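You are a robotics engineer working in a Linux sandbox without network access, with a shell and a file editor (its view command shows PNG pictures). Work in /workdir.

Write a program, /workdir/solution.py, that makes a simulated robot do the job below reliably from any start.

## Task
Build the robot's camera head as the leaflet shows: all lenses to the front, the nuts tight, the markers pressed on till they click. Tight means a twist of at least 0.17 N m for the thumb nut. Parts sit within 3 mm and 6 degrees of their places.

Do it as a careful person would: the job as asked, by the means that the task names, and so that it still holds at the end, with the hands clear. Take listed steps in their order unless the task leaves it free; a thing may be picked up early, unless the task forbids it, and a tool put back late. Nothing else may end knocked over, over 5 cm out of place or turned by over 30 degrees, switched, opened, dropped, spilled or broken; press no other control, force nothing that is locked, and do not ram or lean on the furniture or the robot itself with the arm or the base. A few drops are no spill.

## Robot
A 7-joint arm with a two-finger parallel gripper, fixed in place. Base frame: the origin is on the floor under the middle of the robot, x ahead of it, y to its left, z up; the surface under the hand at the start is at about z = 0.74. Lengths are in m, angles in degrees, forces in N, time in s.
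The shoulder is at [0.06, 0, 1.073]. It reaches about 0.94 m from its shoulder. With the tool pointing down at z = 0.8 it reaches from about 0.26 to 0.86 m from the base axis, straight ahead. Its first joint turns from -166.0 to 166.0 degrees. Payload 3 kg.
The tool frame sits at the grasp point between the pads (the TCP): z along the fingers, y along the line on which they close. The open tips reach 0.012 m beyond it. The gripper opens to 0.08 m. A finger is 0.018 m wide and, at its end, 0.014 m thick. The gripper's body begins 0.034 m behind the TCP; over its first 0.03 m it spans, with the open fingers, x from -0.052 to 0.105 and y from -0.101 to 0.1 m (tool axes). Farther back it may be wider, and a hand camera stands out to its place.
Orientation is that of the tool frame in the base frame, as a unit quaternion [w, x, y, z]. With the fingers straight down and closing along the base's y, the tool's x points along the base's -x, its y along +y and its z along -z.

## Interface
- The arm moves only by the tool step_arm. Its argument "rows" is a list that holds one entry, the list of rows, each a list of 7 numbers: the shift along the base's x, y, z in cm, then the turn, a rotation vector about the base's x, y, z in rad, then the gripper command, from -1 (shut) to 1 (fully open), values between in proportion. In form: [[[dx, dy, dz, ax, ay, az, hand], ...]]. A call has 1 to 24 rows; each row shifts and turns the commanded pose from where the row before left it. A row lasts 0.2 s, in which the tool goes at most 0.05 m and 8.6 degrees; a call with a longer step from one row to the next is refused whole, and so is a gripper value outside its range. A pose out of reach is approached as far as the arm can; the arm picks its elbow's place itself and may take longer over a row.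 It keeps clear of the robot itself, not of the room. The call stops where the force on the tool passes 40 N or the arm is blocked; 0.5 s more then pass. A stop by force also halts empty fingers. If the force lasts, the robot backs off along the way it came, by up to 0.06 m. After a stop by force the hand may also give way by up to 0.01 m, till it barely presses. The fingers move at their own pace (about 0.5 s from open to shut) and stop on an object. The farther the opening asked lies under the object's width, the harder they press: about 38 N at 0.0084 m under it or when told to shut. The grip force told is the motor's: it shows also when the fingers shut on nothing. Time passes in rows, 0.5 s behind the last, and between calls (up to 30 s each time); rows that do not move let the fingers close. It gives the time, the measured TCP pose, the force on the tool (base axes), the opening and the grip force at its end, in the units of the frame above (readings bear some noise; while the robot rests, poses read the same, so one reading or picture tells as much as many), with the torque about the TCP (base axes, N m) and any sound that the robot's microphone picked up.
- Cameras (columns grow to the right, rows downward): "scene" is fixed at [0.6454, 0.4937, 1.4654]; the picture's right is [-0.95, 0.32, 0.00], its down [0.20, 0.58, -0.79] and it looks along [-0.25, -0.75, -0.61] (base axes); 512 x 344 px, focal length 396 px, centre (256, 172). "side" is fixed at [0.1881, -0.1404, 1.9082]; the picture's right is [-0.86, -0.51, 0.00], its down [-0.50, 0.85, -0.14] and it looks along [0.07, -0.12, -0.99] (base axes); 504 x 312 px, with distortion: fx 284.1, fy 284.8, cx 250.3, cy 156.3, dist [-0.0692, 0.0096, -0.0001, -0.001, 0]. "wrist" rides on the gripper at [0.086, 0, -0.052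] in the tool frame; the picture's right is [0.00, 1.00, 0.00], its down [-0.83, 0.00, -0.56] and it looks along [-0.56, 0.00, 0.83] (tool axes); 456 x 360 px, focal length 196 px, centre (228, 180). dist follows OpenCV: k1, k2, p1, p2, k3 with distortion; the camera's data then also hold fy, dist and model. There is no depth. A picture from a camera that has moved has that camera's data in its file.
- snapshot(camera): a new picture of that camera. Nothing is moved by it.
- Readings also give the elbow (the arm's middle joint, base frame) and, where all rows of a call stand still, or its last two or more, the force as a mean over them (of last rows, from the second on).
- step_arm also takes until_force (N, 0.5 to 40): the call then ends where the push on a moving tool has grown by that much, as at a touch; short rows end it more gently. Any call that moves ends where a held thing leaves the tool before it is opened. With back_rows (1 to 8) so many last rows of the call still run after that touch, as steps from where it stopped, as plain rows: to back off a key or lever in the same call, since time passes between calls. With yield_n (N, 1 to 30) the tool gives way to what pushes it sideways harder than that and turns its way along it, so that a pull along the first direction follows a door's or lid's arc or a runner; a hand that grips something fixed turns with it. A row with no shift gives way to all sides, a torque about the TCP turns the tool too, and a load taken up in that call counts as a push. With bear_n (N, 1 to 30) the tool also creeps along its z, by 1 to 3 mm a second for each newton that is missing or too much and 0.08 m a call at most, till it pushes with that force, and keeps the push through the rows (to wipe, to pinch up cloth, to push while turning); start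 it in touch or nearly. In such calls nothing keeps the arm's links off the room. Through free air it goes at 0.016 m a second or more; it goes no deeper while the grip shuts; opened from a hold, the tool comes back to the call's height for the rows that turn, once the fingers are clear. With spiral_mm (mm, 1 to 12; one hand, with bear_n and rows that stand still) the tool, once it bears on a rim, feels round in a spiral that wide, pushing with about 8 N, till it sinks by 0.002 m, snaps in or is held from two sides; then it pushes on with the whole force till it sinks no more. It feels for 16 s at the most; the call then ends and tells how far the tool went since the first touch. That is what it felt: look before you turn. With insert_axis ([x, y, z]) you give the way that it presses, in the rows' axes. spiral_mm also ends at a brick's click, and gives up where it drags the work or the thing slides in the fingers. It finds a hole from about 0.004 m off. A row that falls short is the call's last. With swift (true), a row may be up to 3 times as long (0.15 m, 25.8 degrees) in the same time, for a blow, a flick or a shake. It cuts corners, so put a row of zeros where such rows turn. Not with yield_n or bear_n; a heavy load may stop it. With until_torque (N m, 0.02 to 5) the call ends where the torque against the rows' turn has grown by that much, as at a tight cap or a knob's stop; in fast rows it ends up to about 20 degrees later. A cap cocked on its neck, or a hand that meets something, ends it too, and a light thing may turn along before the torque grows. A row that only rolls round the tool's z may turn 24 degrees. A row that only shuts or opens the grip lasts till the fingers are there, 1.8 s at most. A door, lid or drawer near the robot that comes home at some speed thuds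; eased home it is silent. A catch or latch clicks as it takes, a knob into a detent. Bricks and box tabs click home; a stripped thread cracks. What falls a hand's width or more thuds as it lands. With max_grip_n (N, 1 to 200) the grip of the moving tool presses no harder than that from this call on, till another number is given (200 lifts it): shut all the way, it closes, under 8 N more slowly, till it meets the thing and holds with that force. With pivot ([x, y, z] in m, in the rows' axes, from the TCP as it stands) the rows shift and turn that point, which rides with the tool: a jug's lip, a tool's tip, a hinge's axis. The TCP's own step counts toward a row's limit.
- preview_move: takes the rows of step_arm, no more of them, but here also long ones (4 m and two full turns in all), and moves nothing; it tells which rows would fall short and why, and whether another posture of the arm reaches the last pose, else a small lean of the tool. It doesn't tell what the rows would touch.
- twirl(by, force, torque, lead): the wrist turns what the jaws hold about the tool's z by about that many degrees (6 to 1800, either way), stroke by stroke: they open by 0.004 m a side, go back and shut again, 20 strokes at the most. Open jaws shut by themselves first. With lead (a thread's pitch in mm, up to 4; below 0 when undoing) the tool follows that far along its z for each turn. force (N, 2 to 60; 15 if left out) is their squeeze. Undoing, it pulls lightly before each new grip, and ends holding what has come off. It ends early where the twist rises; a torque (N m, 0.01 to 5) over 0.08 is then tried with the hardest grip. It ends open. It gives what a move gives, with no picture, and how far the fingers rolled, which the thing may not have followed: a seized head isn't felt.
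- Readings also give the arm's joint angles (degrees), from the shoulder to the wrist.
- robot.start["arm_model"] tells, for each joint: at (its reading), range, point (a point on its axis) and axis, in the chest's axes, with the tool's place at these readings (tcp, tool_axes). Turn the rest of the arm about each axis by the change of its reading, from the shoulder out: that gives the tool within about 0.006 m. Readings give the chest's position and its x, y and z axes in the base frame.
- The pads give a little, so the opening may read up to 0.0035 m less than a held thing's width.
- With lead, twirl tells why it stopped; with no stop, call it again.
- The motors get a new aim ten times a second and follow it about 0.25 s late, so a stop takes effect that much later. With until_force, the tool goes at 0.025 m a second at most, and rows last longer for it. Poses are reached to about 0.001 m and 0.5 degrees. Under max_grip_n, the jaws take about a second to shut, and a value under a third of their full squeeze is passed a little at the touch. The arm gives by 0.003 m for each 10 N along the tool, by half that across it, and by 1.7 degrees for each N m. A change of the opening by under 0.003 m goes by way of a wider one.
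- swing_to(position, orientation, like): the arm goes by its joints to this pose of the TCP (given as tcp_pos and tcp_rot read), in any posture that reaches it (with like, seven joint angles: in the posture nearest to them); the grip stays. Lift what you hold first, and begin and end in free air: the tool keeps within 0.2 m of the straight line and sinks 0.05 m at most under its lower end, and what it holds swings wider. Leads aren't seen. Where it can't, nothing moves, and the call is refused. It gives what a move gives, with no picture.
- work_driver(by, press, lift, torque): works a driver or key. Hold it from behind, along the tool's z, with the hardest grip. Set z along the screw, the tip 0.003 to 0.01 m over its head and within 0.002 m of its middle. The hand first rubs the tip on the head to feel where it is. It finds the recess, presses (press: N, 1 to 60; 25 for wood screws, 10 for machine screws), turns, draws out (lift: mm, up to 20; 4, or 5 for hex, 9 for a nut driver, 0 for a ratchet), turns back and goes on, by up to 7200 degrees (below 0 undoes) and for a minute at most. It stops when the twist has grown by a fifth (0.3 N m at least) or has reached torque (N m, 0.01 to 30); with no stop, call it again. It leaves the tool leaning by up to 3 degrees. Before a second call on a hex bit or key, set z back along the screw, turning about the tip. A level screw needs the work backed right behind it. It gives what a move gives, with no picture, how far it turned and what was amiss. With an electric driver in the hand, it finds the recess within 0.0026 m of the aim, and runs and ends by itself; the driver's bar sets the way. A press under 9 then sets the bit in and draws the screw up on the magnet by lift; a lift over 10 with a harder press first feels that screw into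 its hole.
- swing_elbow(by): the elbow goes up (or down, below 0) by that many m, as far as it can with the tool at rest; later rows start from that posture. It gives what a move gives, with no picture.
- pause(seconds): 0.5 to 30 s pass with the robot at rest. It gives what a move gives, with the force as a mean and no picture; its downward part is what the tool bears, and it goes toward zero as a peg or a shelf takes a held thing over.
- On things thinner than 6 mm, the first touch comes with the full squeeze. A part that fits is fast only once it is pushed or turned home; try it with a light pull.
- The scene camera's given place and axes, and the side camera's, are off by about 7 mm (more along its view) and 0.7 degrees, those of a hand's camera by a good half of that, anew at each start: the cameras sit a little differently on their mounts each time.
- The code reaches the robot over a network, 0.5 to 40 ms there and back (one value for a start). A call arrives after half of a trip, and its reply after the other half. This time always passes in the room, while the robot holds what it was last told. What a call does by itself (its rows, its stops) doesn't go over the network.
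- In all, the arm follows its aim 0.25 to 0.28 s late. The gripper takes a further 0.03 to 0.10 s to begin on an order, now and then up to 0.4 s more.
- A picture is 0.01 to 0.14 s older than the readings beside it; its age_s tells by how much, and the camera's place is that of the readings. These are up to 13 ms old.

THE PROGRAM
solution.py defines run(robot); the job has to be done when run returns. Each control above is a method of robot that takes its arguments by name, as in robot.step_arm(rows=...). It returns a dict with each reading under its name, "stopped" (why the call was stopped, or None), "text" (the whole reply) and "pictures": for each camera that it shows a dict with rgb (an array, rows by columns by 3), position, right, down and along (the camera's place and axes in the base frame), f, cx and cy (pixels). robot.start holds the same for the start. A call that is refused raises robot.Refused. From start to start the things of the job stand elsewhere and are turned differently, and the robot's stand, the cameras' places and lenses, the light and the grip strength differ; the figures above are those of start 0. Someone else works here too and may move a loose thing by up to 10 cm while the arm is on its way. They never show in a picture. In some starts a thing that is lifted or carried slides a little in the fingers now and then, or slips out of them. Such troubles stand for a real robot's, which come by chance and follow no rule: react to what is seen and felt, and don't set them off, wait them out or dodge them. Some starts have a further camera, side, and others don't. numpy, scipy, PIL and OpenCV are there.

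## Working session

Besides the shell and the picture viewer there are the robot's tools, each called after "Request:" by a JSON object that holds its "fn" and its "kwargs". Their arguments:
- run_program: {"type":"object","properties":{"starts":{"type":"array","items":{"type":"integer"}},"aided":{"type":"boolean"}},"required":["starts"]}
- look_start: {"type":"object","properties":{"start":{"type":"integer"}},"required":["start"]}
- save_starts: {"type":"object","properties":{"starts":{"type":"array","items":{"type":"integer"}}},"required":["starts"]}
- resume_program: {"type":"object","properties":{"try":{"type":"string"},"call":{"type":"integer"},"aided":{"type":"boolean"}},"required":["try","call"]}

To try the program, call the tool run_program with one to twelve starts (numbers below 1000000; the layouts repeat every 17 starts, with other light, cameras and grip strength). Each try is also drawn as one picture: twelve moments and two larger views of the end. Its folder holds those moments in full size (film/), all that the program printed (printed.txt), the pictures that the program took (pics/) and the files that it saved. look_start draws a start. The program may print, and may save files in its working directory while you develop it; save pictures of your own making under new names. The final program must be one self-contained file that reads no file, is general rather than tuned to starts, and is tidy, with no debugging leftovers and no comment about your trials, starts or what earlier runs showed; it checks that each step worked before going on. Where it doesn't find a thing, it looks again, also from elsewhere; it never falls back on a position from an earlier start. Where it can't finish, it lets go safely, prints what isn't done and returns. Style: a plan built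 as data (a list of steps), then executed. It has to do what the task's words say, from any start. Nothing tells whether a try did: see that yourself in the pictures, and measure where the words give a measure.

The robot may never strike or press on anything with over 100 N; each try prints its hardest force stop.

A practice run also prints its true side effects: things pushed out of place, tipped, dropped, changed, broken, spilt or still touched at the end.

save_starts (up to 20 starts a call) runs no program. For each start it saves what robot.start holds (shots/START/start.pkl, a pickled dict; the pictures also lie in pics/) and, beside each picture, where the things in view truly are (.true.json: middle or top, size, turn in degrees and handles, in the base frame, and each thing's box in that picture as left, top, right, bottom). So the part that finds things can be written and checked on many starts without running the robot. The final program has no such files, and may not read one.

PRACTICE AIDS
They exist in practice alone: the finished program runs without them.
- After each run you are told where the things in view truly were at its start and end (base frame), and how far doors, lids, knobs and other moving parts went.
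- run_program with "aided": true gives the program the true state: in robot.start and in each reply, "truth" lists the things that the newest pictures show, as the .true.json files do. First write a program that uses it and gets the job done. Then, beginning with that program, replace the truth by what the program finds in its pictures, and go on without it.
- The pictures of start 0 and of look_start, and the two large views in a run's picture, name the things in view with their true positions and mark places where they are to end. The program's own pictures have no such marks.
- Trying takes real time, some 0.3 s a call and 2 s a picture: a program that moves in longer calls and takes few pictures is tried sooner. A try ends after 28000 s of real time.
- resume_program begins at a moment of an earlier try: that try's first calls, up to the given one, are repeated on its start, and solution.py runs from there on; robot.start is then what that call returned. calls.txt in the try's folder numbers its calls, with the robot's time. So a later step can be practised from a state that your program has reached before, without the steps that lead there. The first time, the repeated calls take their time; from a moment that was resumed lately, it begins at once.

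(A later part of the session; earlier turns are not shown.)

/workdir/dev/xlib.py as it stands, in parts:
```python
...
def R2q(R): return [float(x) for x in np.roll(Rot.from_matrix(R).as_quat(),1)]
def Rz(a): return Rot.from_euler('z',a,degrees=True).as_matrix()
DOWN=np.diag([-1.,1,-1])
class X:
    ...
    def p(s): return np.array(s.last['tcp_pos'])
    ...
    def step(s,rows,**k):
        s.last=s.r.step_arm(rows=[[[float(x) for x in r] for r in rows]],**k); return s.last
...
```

Request:
{"fn": "run_program", "kwargs": {"starts": [1]}}

```text
start 1: the program ran to its end; ended at 285 s after 237 calls; force stops 0; side effects: none; picture: runs/005_start1/film.png
truly, at the start (base frame, m): head base middle [0.534, 0.01, 0.793], turned 168.0 degrees; blue camera middle [0.565, 0.148, 0.756], turned -64.0 degrees; blue camera middle [0.53, 0.245, 0.756], turned -69.0 degrees; orange camera middle [0.625, 0.322, 0.757], turned 42.0 degrees; circuit board middle [0.333, 0.206, 0.751], turned 119.0 degrees; spacer middle [0.348, 0.313, 0.761], turned 132.0 degrees; spacer middle [0.499, 0.357, 0.761], turned 164.0 degrees; spacer middle [0.509, 0.143, 0.761], turned 87.0 degrees; spacer middle [0.674, 0.162, 0.761], turned -146.0 degrees; top plate middle [0.613, -0.293, 0.768], turned -107.0 degrees; depth sensor middle [0.569, -0.497, 0.753], turned -24.0 degrees; yellow lamp middle [0.384, -0.352, 0.755], turned -176.0 degrees; yellow lamp middle [0.365, -0.432, 0.755], turned -112.0 degrees; thumb nut middle [0.427, -0.127, 0.747], turned 124.0 degrees; thumb nut middle [0.417, -0.215, 0.747], turned -80.0 degrees; thumb nut middle [0.421, -0.292, 0.747], turned -75.0 degrees
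truly, at the end (base frame, m): head base middle [0.534, 0.01, 0.793], turned 168.0 degrees; blue camera middle [0.565, 0.148, 0.756], turned -64.0 degrees; blue camera middle [0.53, 0.245, 0.756], turned -69.0 degrees; orange camera middle [0.625, 0.322, 0.757], turned 42.0 degrees; circuit board middle [0.333, 0.206, 0.751], turned 119.0 degrees; spacer middle [0.348, 0.313, 0.761], turned 132.0 degrees; spacer middle [0.499, 0.357, 0.761], turned 164.0 degrees; spacer middle [0.509, 0.143, 0.761], turned 87.0 degrees; spacer middle [0.674, 0.162, 0.761], turned -146.0 degrees; top plate middle [0.613, -0.293, 0.768], turned -107.0 degrees; depth sensor middle [0.569, -0.497, 0.753], turned -24.0 degrees; yellow lamp middle [0.384, -0.352, 0.755], turned -176.0 degrees; yellow lamp middle [0.365, -0.432, 0.755], turned -112.0 degrees; thumb nut middle [0.427, -0.127, 0.747], turned 124.0 degrees; thumb nut middle [0.417, -0.215, 0.747], turned -80.0 degrees; thumb nut middle [0.421, -0.292, 0.747], turned -75.0 degrees
ray([ 0.31, -0.18,  0.1 ])) [-108.9, -20.5, 142.4, 135.6, 25.4, 30.2, -143.1]
blue 201 (array([-0.1,  0.3, -0.1]), array([-0.23, -0.04, -0.02])) [-117.6, -23.0, 146.9, 130.6, 23.3, 32.0, -189.6]
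(array([ 0.5,  0.9, -0.2]), array([-0.11,  0.  ,  0.46]))
(array([-0.2, -0.3, -0.4]), array([ 0.46,  0.23, -0.11]))
(array([ 0.1, -1.2,  0.8]), array([-0.11,  0.  , -0.23]))
(array([ 0.6,  0.6, -0.9]), array([-0.11,  0.  , -0.11]))
[0.5005, -0.1995, 0.9492] [0.0, 0.001, 1.0, -0.001] [0.0, 0.8, 0.0] [0.0, 0.01, -0.01]
[0.5005, -0.1995, 0.9492] [0.0, 0.001, 1.0, -0.001] [-0.2, 0.3, 0.2] [0.01, -0.01, -0.01]
[0.5005, -0.1995, 0.9492] [0.0, 0.001, 1.0, -0.001] [0.7, 0.4, -0.3] [0.0, 0.0, 0.0]
[0.5005, -0.1995, 0.9492] [0.0, 0.001, 1.0, -0.001] [-0.1, -0.1, -0.8] [0.01, -0.01, 0.03]
[0.5005, -0.1995, 0.9492] [0.0, 0.001, 1.0, -0.001] [-0.3, -0.5, -0.1] [0.04, 0.01, 0.0]
[0.5005, -0.1995, 0.9492] [0.0, 0.001, 1.0, -0.001] [0.4, 0.4, -0.4] [0.04, 0.01, 0.02]
[0.5005, -0.1995, 0.9492] [0.0, 0.001, 1.0, -0.001] [0.0, 0.4, 0.0]
[0.5005, -0.1995, 0.9492] [0.0, 0.001, 1.0, -0.001] [-0.1, -0.6, 0.1]
[0.5005, -0.1995, 0.9492] [0.0, 0.001, 1.0, -0.001] [0.1, 0.2, -0.4]
[0.5005, -0.1995, 0.9492] [0.0, 0.001, 1.0, -0.001] [0.1, 0.2, -0.2]
[0.5011, -0.1991, 0.9492] [0.0, 0.001, 1.0, -0.001] [0.3, 0.3, -0.1]
[0.5011, -0.199, 0.9492] [0.0, 0.001, 1.0, -0.001] [-0.7, 0.3, 0.5]
0.5 0.0601 0.1 279.5
0 0.04 0.0 280.5
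-0.5 0.0202 0.0 281.5
-0.8 0.008 0.2 282.5
-1 0.0001 29.8 283.5
clock: 285.0
tcp_pos: [0.5011, -0.1991, 0.9492]
tcp_rot: [0.0, 0.001, 1.0, -0.001]
ft_force: [-0.2, -0.4, 0.2]
mean force: [0.16, 0.2, -0.08]
torque: [-0.01, 0.03, -0.05]
gripper_width: 0.0001
gripper_force: 30.3
joint angles: [-115.8, -47.1, 87.8, 134.6, 55.4, 62.7, -62.6]
elbow: [0.2345, 0.1692, 1.2928]
chest position: [-0.0001, 0.0002, 1.073]
chest axes: [[1.0, 0.0, 0.0], [0.0, 1.0, 0.0], [0.0, 0.0, 1.0]]
0.7 every row is in reach
0.75 every row is in reach
0.78 every row is in reach
0.8 every row is in reach
0.82 would fall short: row 1 (row 1: the arm is stretched; short by 0.023 m and 0.0 degrees; no clear posture reaches the last pose from here; it does with the tool turned by [-21.0, -21.0, 0.0] degrees about the base axes)
0.85 would fall short: row 1 (row 1: the arm is stretched; short by 0.056 m and 0.0 degrees; no clear posture reaches the last pose from here)
0.88 would fall short: row 1 (row 1: the arm is stretched; short by 0.087 m and 0.0 degrees; no clear posture reaches the last pose from here)
```

```bash
cd /workdir; head -16 runs/005_start1/printed.txt; head -5 runs/005_start1/calls.txt | cut -c1-250; cat > dev/show.py <<'EOF'
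import sys,pickle,glob,cv2,numpy as np
def sheet(run,name,out,crop=(0,300,78,378),s=1.5,cols=4):
    ims=[]
    for f in sorted(glob.glob(f'{run}/{name}.pkl')):
        im=pickle.load(open(f,'rb'))['pic']['rgb'][crop[0]:crop[1],crop[2]:crop[3],::-1]
        ims.append(cv2.resize(im,None,fx=s,fy=s,interpolation=cv2.INTER_CUBIC))
    while len(ims)%cols: ims.append(ims[0]*0)
    cv2.imwrite(out,np.vstack([np.hstack(ims[i:i+cols]) for i in range(0,len(ims),cols)]))
if __name__=='__main__': sheet(*sys.argv[1:4])
EOF
python3 -c "
import sys;sys.path.insert(0,'dev');from show import *
sheet('runs/005_start1','base_[0-3]','v/a.png',(0,360,0,456),1.8,2)"
```

```text
base -102 (array([ 0.6, -0.2,  0.7]), array([ 0.14, -0.18,  0.07])) [-5.9, 7.8, 6.8, 142.6, -1.5, 29.5, 104.0]
base -57 (array([-0.8, -0.9, -0.1]), array([ 0.2 , -0.11,  0.13])) [-12.4, 10.7, 9.2, 138.5, -3.0, 30.9, 56.2]
base -12 (array([0.1, 0.3, 0. ]), array([-0.04, -0.34, -0.06])) [-14.2, 8.0, 15.0, 142.7, -4.5, 29.3, 16.7]
base 33 (array([ 0.1,  0.8, -0.3]), array([-0.39,  0.12, -0.12])) [-16.6, 13.1, 19.7, 135.6, -8.9, 32.4, -22.7]
base 78 (array([-0.2, -1.1, -0.8]), array([-0.07,  0.09,  0.23])) [-24.8, 8.7, 25.0, 142.5, -7.5, 29.8, -71.7]
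base 123 (array([0.8, 0.5, 0.5]), array([0.05, 0.1 , 0.03])) [-26.7, 6.2, 31.3, 146.0, -6.5, 29.0, -112.9]
base 168 (array([-0.6, -0.5, -0.1]), array([-0.09,  0.24, -0.06])) [-37.2, 9.8, 37.1, 142.4, -12.0, 30.5, -158.2]
blue -69 (array([-0.3, -1. , -0.6]), array([-0.06, -0.09,  0.19])) [-96.0, -33.5, 125.5, 128.7, 44.7, 39.4, 65.9]
blue -24 (array([0.2, 0.5, 0.3]), array([-0.09,  0.14, -0.01])) [-108.5, -32.3, 133.7, 123.8, 37.8, 39.1, 22.9]
blue 21 (array([ 0.3,  0.1, -0.3]), array([ 0.23,  0.04, -0.13])) [-110.6, -25.3, 140.0, 130.0, 30.1, 33.7, -14.4]
blue 66 (array([-0.1,  0.2, -0.3]), array([0.03, 0.16, 0.01])) [-113.2, -28.5, 144.1, 123.5, 28.3, 36.2, -55.2]
blue 111 (array([ 0.8,  0.3, -0.4]), array([ 0.09, -0.06, -0.06])) [-114.9, -23.9, 144.2, 130.3, 26.3, 32.6, -101.8]
blue 156 (array([-0.7, -0.3,  1. ]), array([ 0.31, -0.18,  0.1 ])) [-108.9, -20.5, 142.4, 135.6, 25.4, 30.2, -143.1]
blue 201 (array([-0.1,  0.3, -0.1]), array([-0.23, -0.04, -0.02])) [-117.6, -23.0, 146.9, 130.6, 23.3, 32.0, -189.6]
(array([ 0.5,  0.9, -0.2]), array([-0.11,  0.  ,  0.46]))
(array([-0.2, -0.3, -0.4]), array([ 0.46,  0.23, -0.11]))
1 0.9 s step_arm
2 4.1 s step_arm
3 5.4 s step_arm
4 5.5 s snapshot
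5 7.6 s step_arm
```

View /workdir/v/a.png

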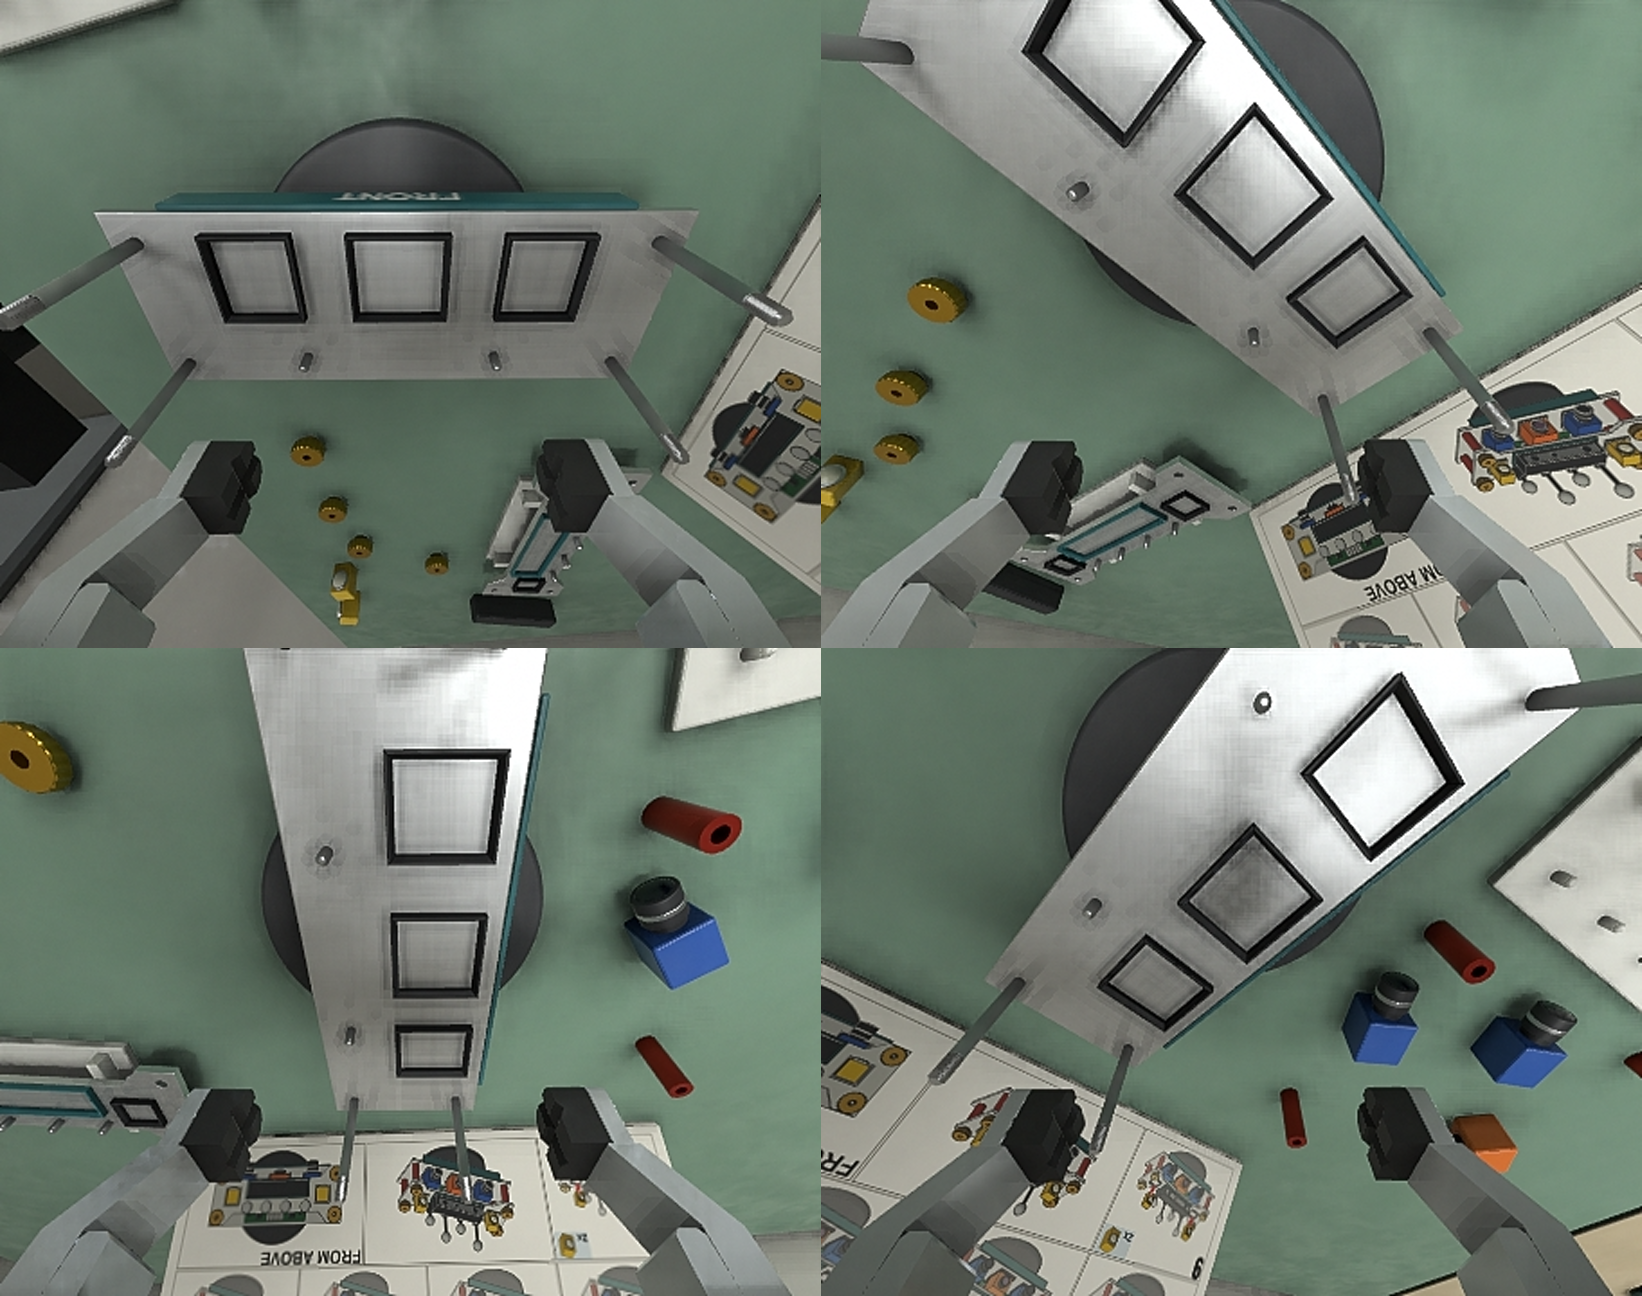

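```bash
cd /workdir; python3 -c "
import sys;sys.path.insert(0,'dev');from show import *
r='runs/005_start1'
sheet(r,'top_[0246]','v/a.png',(40,280,28,428),2,2)
sheet(r,'tray_[0246]','v/b.png',(40,280,28,428),2,2)
for n,c in (('orange',(100,250,153,303)),('nut',(100,250,153,303)),('lamp',(100,250,153,303)),('spacer',(100,250,153,303)),('blue',(60,210,153,303))):
    sheet(r,n+'_[0246]',f'v/{n}.png',c,2.6,4)
cv2.imwrite('v/c.png',np.vstack([cv2.imread(f'v/{n}.png') for n in ('orange','blue','lamp','nut')]))
sheet(r,'sensor_[0246]','v/s.png',(80,270,103,353),1.6,4);sheet(r,'board_[0246]','v/t.png',(40,230,103,353),1.6,4);sheet(r,'hand_*','v/u.png',(170,360,103,353),1.6,4)
cv2.imwrite('v/d.png',np.vstack([cv2.imread(f'v/{n}.png') for n in 'stu'])[:304*3])
"
```

```text
(no output)
```

View /workdir/v/a.png

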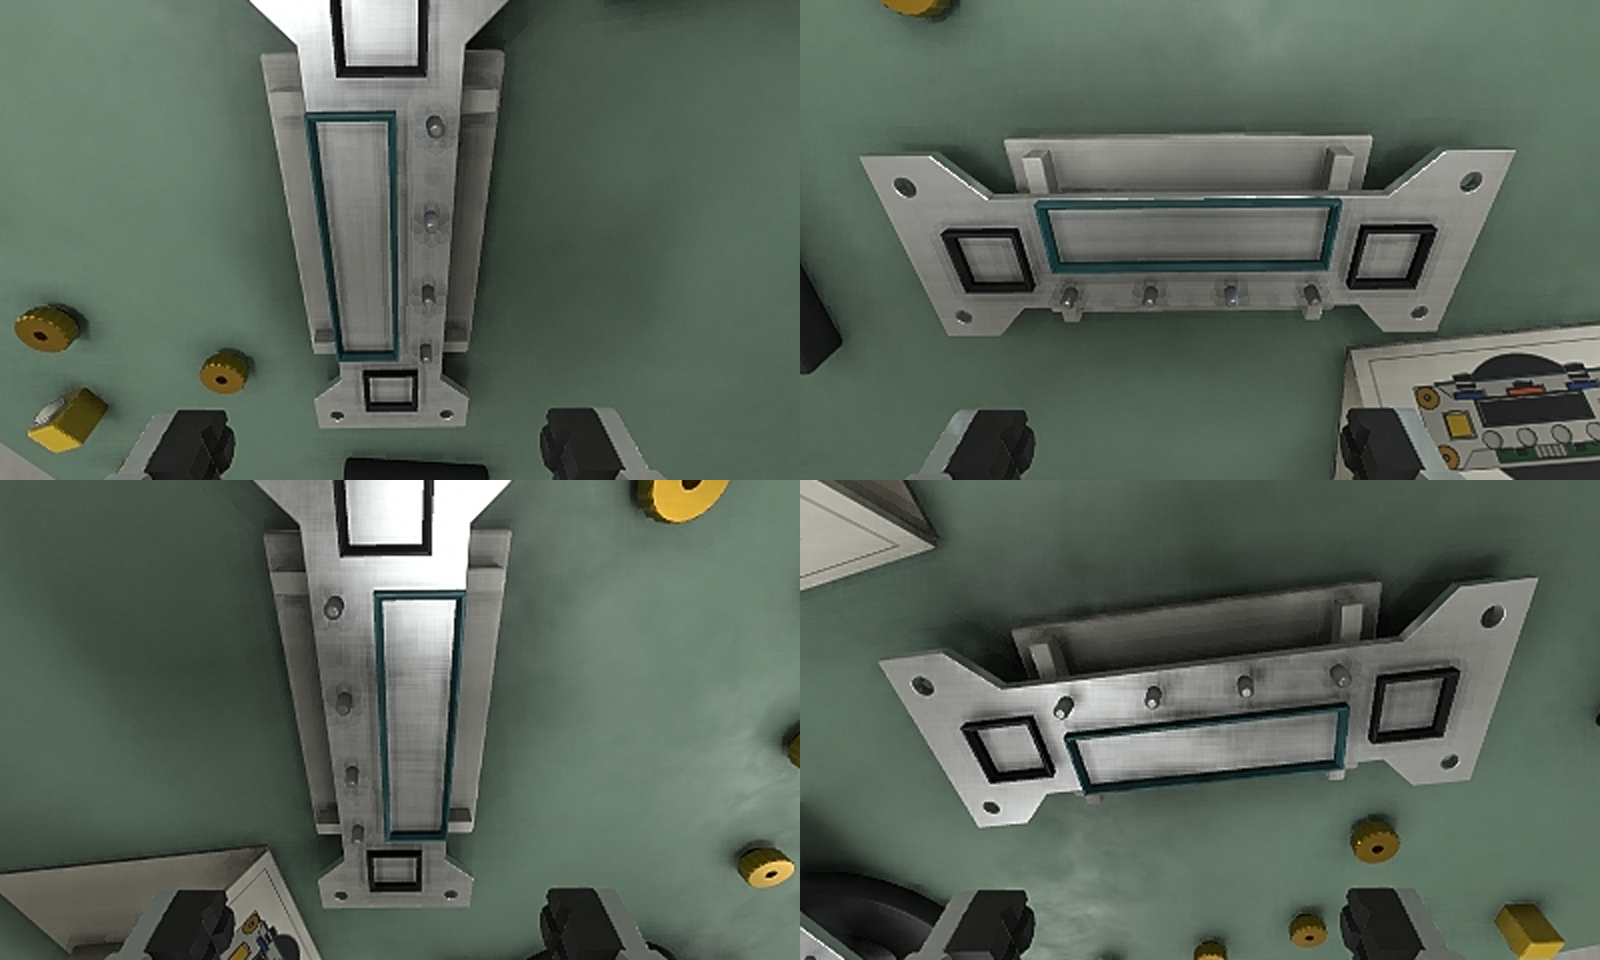

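View /workdir/v/b.png

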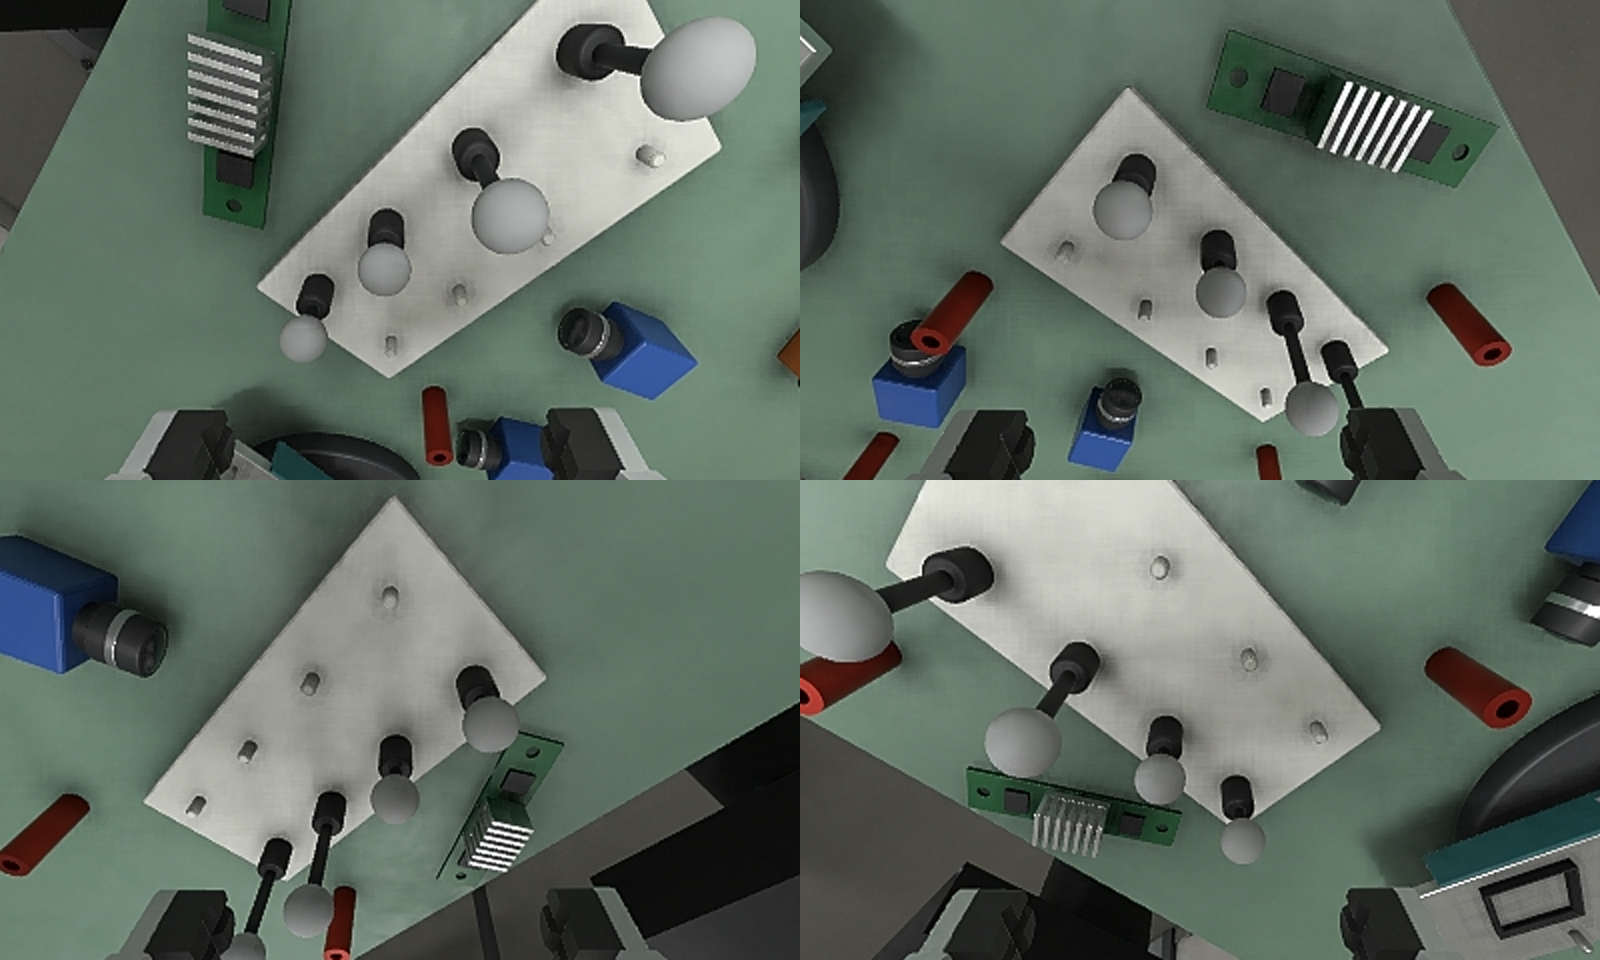

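View /workdir/v/c.png

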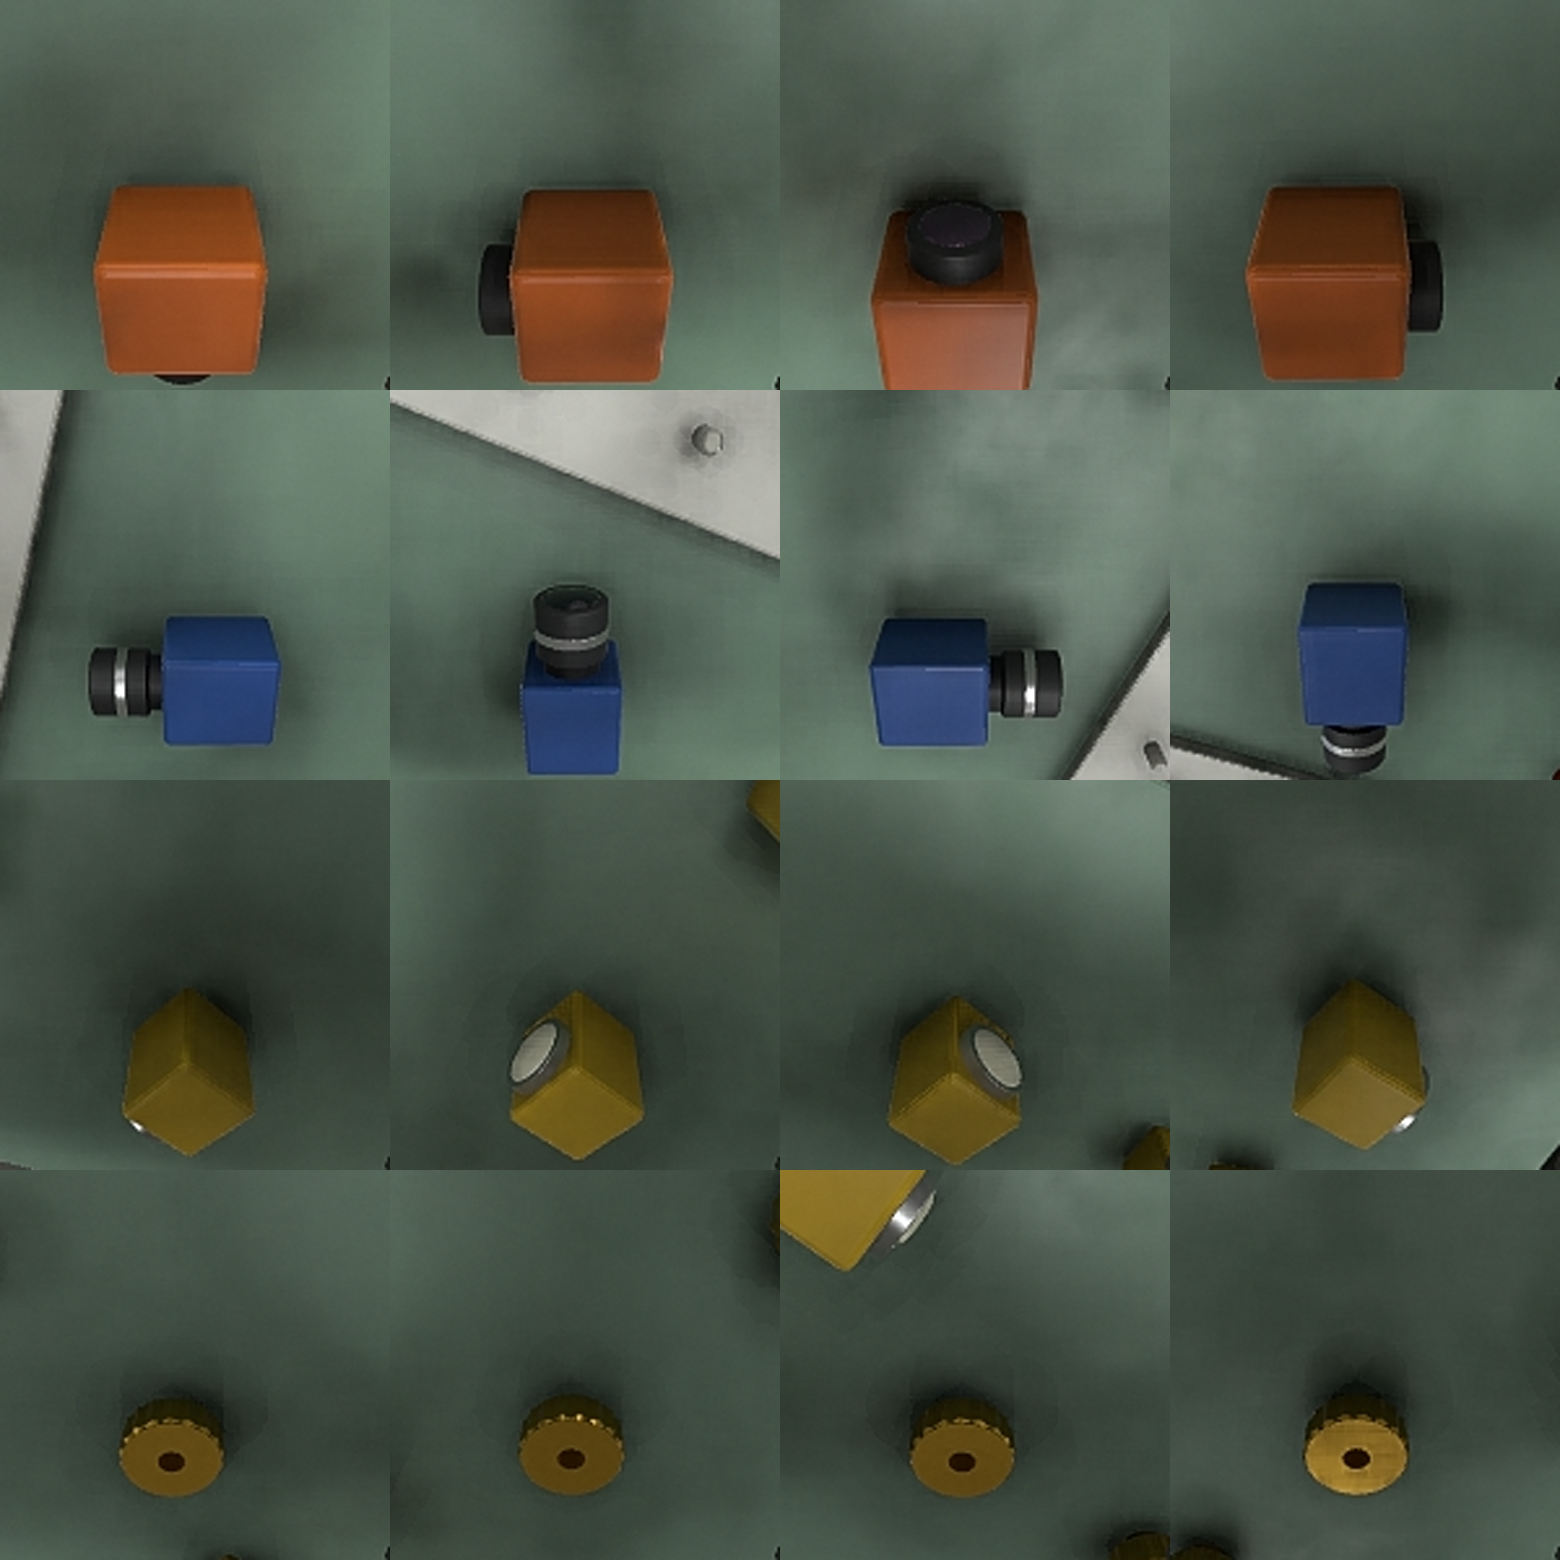

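View /workdir/v/d.png

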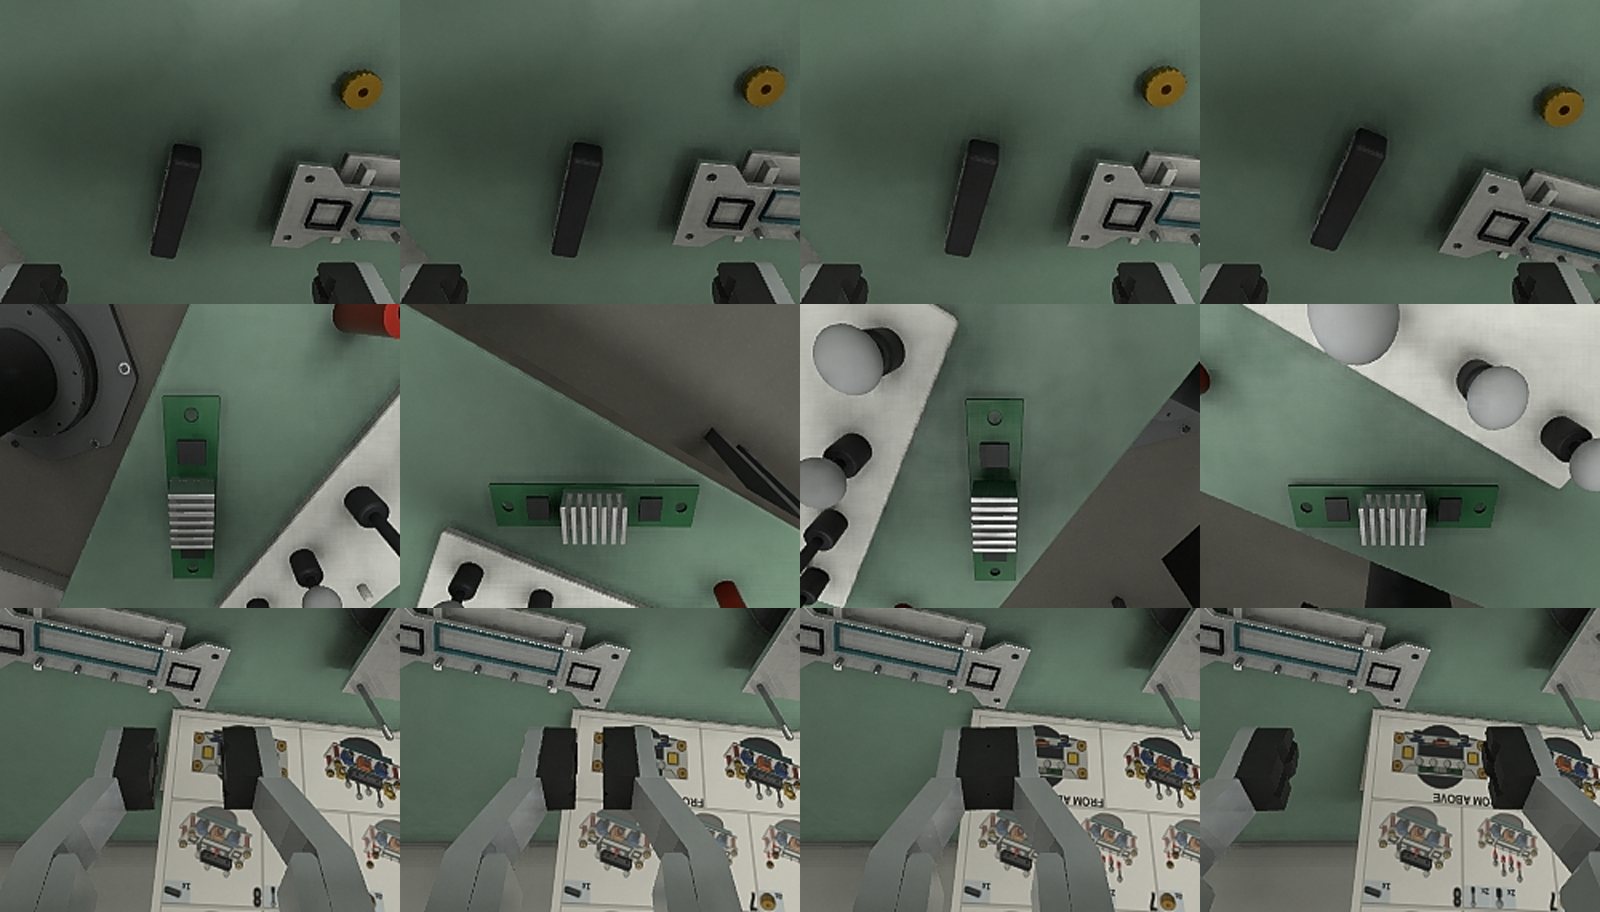

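```bash
cd /workdir; grep -n stopped runs/005_start1/printed.txt | cut -c1-300 | head; python3 -c "
import pickle,glob
for n in ['base','baseL','baseR','blue','orange','spacer','tray','board','nut','lamp','sensor','top']:
  for f in sorted(glob.glob(f'runs/005_start1/{n}_[036].pkl')):
    d=pickle.load(open(f,'rb')); print(f[16:],d.keys() if n=='base' and '0' in f[16:] else '',d['last']['tcp_pos'],d.get('joint angles'))
"; python3 -c "
import pickle
for i in (1,2): print(pickle.load(open(f'shots/{i}/start.pkl','rb'))['arm_model'])"
```

```text
base_0.pkl dict_keys(['stopped', 'text', 'taken', 'pic', 'last']) [0.5346, 0.0098, 0.8757] None
base_3.pkl  [0.5676, 0.0326, 0.8747] None
base_6.pkl  [0.5334, 0.0095, 0.8749] None
baseL_0.pkl  [0.5998, -0.0062, 0.8748] None
baseL_3.pkl  [0.5995, 0.0151, 0.8754] None
baseL_6.pkl  [0.5991, -0.0067, 0.8757] None
baseR_0.pkl  [0.455, 0.0265, 0.875] None
baseR_3.pkl  [0.4892, 0.0485, 0.8746] None
baseR_6.pkl  [0.4557, 0.0262, 0.8743] None
blue_0.pkl  [0.5297, 0.244, 0.8444] None
blue_3.pkl  [0.5462, 0.2817, 0.8447] None
blue_6.pkl  [0.5299, 0.2453, 0.8449] None
orange_0.pkl  [0.624, 0.3234, 0.8005] None
orange_3.pkl  [0.6268, 0.362, 0.8009] None
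orange_6.pkl  [0.6245, 0.3216, 0.8003] None
spacer_0.pkl  [0.4996, 0.3564, 0.8056] None
spacer_3.pkl  [0.4992, 0.3971, 0.8061] None
spacer_6.pkl  [0.4995, 0.3574, 0.8053] None
tray_0.pkl  [0.4162, 0.2002, 0.8501] None
tray_3.pkl  [0.4153, 0.2395, 0.8489] None
tray_6.pkl  [0.4147, 0.2002, 0.8502] None
board_0.pkl  [0.3342, 0.2048, 0.8411] None
board_3.pkl  [0.3438, 0.2451, 0.8401] None
board_6.pkl  [0.3334, 0.2058, 0.8394] None
nut_0.pkl  [0.4225, -0.2928, 0.796] None
nut_3.pkl  [0.4606, -0.2924, 0.7953] None
nut_6.pkl  [0.4205, -0.2896, 0.7955] None
lamp_0.pkl  [0.3654, -0.4304, 0.7963] None
lamp_3.pkl  [0.4029, -0.4471, 0.7946] None
lamp_6.pkl  [0.3672, -0.4281, 0.7957] None
sensor_0.pkl  [0.479, -0.4619, 0.9021] None
sensor_3.pkl  [0.484, -0.4606, 0.8988] None
sensor_6.pkl  [0.4938, -0.4592, 0.8908] None
top_0.pkl  [0.6141, -0.294, 0.8613] None
top_3.pkl  [0.6487, -0.274, 0.8601] None
top_6.pkl  [0.611, -0.2865, 0.8607] None
{'at': [2.61, -24.92, 0.2, 155.04, 0.11, 49.88, 2.72], 'range': [[-164.0, 164.0], [-99.0, 99.0], [-164.0, 164.0], [6.0, 174.0], [-164.0, 164.0], [-33.0, 179.0], [-209.0, 119.0]], 'point': [[0.06, 0.0, 0.0], [0.06, 0.0, 0.0], [-0.073, -0.0061, 0.2866], [0.0017, -0.0024, 0.3213], [0.3481, 0.0142, 0.137], [0.3481, 0.0142, 0.137], [0.436, 0.0184, 0.03]], 'axis': [[0.0, 0.0, 1.0], [-0.0455, 0.999, 0.0], [-0.421, -0.0192, 0.9069], [-0.0487, 0.9988, -0.0015], [0.7639, 0.0363, -0.6444], [-0.0475, 0.9989, -0.0001], [0.0001, -0.0001, -1.0]], 'slides': [False, False, False, False, False, False, False], 'tcp': [0.436, 0.0184, -0.07], 'tool_axes': [[-1.0, -0.0001, -0.0001], [-0.0001, 1.0, -0.0001], [0.0001, -0.0001, -1.0]]}
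{'at': [58.87, -20.74, 1.06, 152.97, 0.51, 47.76, 59.54], 'range': [[-164.0, 164.0], [-99.0, 99.0], [-164.0, 164.0], [6.0, 174.0], [-164.0, 164.0], [-33.0, 179.0], [-209.0, 119.0]], 'point': [[0.06, 0.0, 0.0], [0.06, 0.0, 0.0], [0.0021, -0.0958, 0.2955], [0.0407, -0.029, 0.3247], [0.2124, 0.2642, 0.1277], [0.2124, 0.2642, 0.1277], [0.2571, 0.3401, 0.0207]], 'axis': [[0.0, 0.0, 1.0], [-0.856, 0.517, 0.0], [-0.1831, -0.3031, 0.9352], [-0.8648, 0.5021, -0.0065], [0.3756, 0.6381, -0.6722], [-0.8618, 0.5073, 0.0], [0.0001, 0.0001, -1.0]], 'slides': [False, False, False, False, False, False, False], 'tcp': [0.2571, 0.3401, -0.0793], 'tool_axes': [[-1.0, 0.0004, -0.0001], [0.0004, 1.0, 0.0001], [0.0001, 0.0001, -1.0]]}
```

```bash
cd /workdir; cat > dev/kin.py <<'EOF'
import numpy as np
def ik_flat(p,yaw):
    """tool down, arm in one vertical plane"""
    j1=np.degrees(np.arctan2(p[1],p[0]-0.06)); r=np.hypot(p[1],p[0]-0.06)-0.088; h=p[2]+0.207-1.073
    a=np.hypot(.316,.0825); b=np.hypot(.384,.0825); d=min(np.hypot(r,h),a+b-1e-4)
    j2=90-np.degrees(np.arctan2(h,r)+np.arccos((a*a+d*d-b*b)/(2*a*d))+np.arctan2(.0825,.316))
    j4=180-np.degrees(np.arccos((a*a+b*b-d*d)/(2*a*b))-np.arctan2(.0825,.316)-np.arctan2(.0825,.384))
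    return [float(v) for v in (j1,j2,0,j4,0,180-j2-j4,(j1-yaw+225)%360-225)]
EOF
python3 -c "
import sys;sys.path.insert(0,'dev');from kin import *
print(np.round(ik_flat([0.4362, 0.0184, 1.003],0),1), [2.6, -24.9, 0.2, 155.0, 0.1, 49.9, 2.7])"
cat > dev/e3.py <<'EOF'
def run(robot):
    x=X(robot)
    def J(): return x.last['joint angles']
    def sw(p,yaw):
        q=ik_flat(p,yaw); t=x.last['clock']; t0=time.time()
        x.last=robot.swing_to(position=[float(v) for v in p],orientation=R2q(Rz(yaw)@DOWN),like=q)
        print('swing',np.round(q,1),J(),np.round((x.p-p)*1000,1),'dt',round(x.last['clock']-t,1),round(time.time()-t0,1))
    sw([0.5,-0.2,0.95],0); sw([0.5,0.3,0.95],180); sw([0.7,-0.4,0.95],-120); sw([0.3,0.,0.95],90); sw([0.5,-0.2,0.95],0)
    print(x.last['text'])
    x.step([[0,0,0,0,0,0.3,1]]*5); print('roll .3',J())
    x.step([[0,0,0,0,0,-0.1,1]]*15); print('roll -.1',J())
    x.step([[0,0,0,0,0,0.1,1]]*15); print('roll .1',J())
    sw([0.5,-0.2,0.95],0)
    for ax in range(3):
        p0=x.p; c=np.zeros(3); out=[]
        for s in [1]*12+[-1]*16:
            d=np.zeros(3); d[ax]=s*0.00025; c+=d
            x.step([list(d*100)+[0,0,0,1]]); out.append('%.2f:%s'%(c[ax]*1000,','.join('%.1f'%v for v in (x.p-p0)*1000)))
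        print('axis',ax,' '.join(out))
    sw([0.5,-0.2,0.96],0); c=np.array([0.5,-0.2,0.96]); rg=np.random.default_rng(0)
    for size,n in ((0.002,1),(0.005,1),(0.005,5),(0.02,1),(0.02,8)):
        out=[]
        for i in range(6):
            d=rg.normal(size=3); d*=size/np.linalg.norm(d); c=c+d
            x.step([list(d*100/n)+[0,0,0,1]]*n); e1=x.p-c
            x.step([[0,0,0,0,0,0,1]]*2); e2=x.p-c
            out.append(','.join('%.1f'%v for v in e1*1000)+'>'+','.join('%.1f'%v for v in e2*1000))
        print(size,n,'  '.join(out))
EOF
cat dev/xlib.py dev/kin.py dev/e3.py > solution.py
```

```text
[  2.8 -24.9   0.  155.    0.   49.9   2.8] [2.6, -24.9, 0.2, 155.0, 0.1, 49.9, 2.7]
```

Request:
{"fn": "run_program", "kwargs": {"starts": [1]}}

```text
start 1: the program crashed; ended at 13 s after 4 calls; force stops 0; side effects: none; picture: runs/006_start1/film.png
truly, at the start (base frame, m): head base middle [0.534, 0.01, 0.793], turned 168.0 degrees; blue camera middle [0.565, 0.148, 0.756], turned -64.0 degrees; blue camera middle [0.53, 0.245, 0.756], turned -69.0 degrees; orange camera middle [0.625, 0.322, 0.757], turned 42.0 degrees; circuit board middle [0.333, 0.206, 0.751], turned 119.0 degrees; spacer middle [0.348, 0.313, 0.761], turned 132.0 degrees; spacer middle [0.499, 0.357, 0.761], turned 164.0 degrees; spacer middle [0.509, 0.143, 0.761], turned 87.0 degrees; spacer middle [0.674, 0.162, 0.761], turned -146.0 degrees; top plate middle [0.613, -0.293, 0.768], turned -107.0 degrees; depth sensor middle [0.569, -0.497, 0.753], turned -24.0 degrees; yellow lamp middle [0.384, -0.352, 0.755], turned -176.0 degrees; yellow lamp middle [0.365, -0.432, 0.755], turned -112.0 degrees; thumb nut middle [0.427, -0.127, 0.747], turned 124.0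 degrees; thumb nut middle [0.417, -0.215, 0.747], turned -80.0 degrees; thumb nut middle [0.421, -0.292, 0.747], turned -75.0 degrees
truly, at the end (base frame, m): head base middle [0.534, 0.01, 0.793], turned 168.0 degrees; blue camera middle [0.565, 0.148, 0.756], turned -64.0 degrees; blue camera middle [0.53, 0.245, 0.756], turned -69.0 degrees; orange camera middle [0.625, 0.322, 0.757], turned 42.0 degrees; circuit board middle [0.333, 0.206, 0.751], turned 119.0 degrees; spacer middle [0.348, 0.313, 0.761], turned 132.0 degrees; spacer middle [0.499, 0.357, 0.761], turned 164.0 degrees; spacer middle [0.509, 0.143, 0.761], turned 87.0 degrees; spacer middle [0.674, 0.162, 0.761], turned -146.0 degrees; top plate middle [0.613, -0.293, 0.768], turned -107.0 degrees; depth sensor middle [0.569, -0.497, 0.753], turned -24.0 degrees; yellow lamp middle [0.384, -0.352, 0.755], turned -176.0 degrees; yellow lamp middle [0.365, -0.432, 0.755], turned -112.0 degrees; thumb nut middle [0.427, -0.127, 0.747], turned 124.0 degrees; thumb nut middle [0.417, -0.215, 0.747], turned -80.0 degrees; thumb nut middle [0.421, -0.292, 0.747], turned -75.0 degrees
swing [-24.4  -0.6   0.  139.1   0.   41.5 -24.4] [-22.9, -0.7, -1.5, 139.2, 0.0, 41.5, -24.4] [-0.3  0.3  0. ] dt 2.3 1.7
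swing [  34.3    6.8    0.   129.4    0.    43.8 -145.7] [30.7, 6.8, 3.6, 129.4, -0.9, 43.8, -145.1] [ 0.5  0.  -0.2] dt 4.3 2.7
swing [-32.   45.2   0.   68.8   0.   66.1  88. ] [-30.4, 45.1, -2.4, 69.0, 1.7, 65.8, 87.1] [-0.2 -0.1  0.3] dt 6.2 4.2
Traceback (most recent call last):
  File "solution.py", line 66, in run
    sw([0.5,-0.2,0.95],0); sw([0.5,0.3,0.95],180); sw([0.7,-0.4,0.95],-120); sw([0.3,0.,0.95],90); sw([0.5,-0.2,0.95],0)
                                                                             ~~^^^^^^^^^^^^^^^^^^
  File "solution.py", line 64, in sw
    x.last=robot.swing_to(position=[float(v) for v in p],orientation=R2q(Rz(yaw)@DOWN),like=q)
           ~~~~~~~~~~~~~~^^^^^^^^^^^^^^^^^^^^^^^^^^^^^^^^^^^^^^^^^^^^^^^^^^^^^^^^^^^^^^^^^^^^^
Refused: it found no way there; nothing moved
```

```bash
cd /workdir; cat runs/006_start1/printed.txt
```

```text
swing [-24.4  -0.6   0.  139.1   0.   41.5 -24.4] [-22.9, -0.7, -1.5, 139.2, 0.0, 41.5, -24.4] [-0.3  0.3  0. ] dt 2.3 1.7
swing [  34.3    6.8    0.   129.4    0.    43.8 -145.7] [30.7, 6.8, 3.6, 129.4, -0.9, 43.8, -145.1] [ 0.5  0.  -0.2] dt 4.3 2.7
swing [-32.   45.2   0.   68.8   0.   66.1  88. ] [-30.4, 45.1, -2.4, 69.0, 1.7, 65.8, 87.1] [-0.2 -0.1  0.3] dt 6.2 4.2
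Traceback (most recent call last):
  File "solution.py", line 66, in run
    sw([0.5,-0.2,0.95],0); sw([0.5,0.3,0.95],180); sw([0.7,-0.4,0.95],-120); sw([0.3,0.,0.95],90); sw([0.5,-0.2,0.95],0)
                                                                             ~~^^^^^^^^^^^^^^^^^^
  File "solution.py", line 64, in sw
    x.last=robot.swing_to(position=[float(v) for v in p],orientation=R2q(Rz(yaw)@DOWN),like=q)
           ~~~~~~~~~~~~~~^^^^^^^^^^^^^^^^^^^^^^^^^^^^^^^^^^^^^^^^^^^^^^^^^^^^^^^^^^^^^^^^^^^^^
Refused: it found no way there; nothing moved
```

```bash
cd /workdir; sed -i 's/sw(\[0.5,0.3,0.95\],180); sw(\[0.7,-0.4,0.95\],-120); sw(\[0.3,0.,0.95\],90); sw(\[0.5,-0.2,0.95\],0)/sw([0.3,0.,0.95],90); sw([0.5,-0.2,0.95],0)/' dev/e3.py; cat dev/xlib.py dev/kin.py dev/e3.py > solution.py
```

```text
(no output)
```

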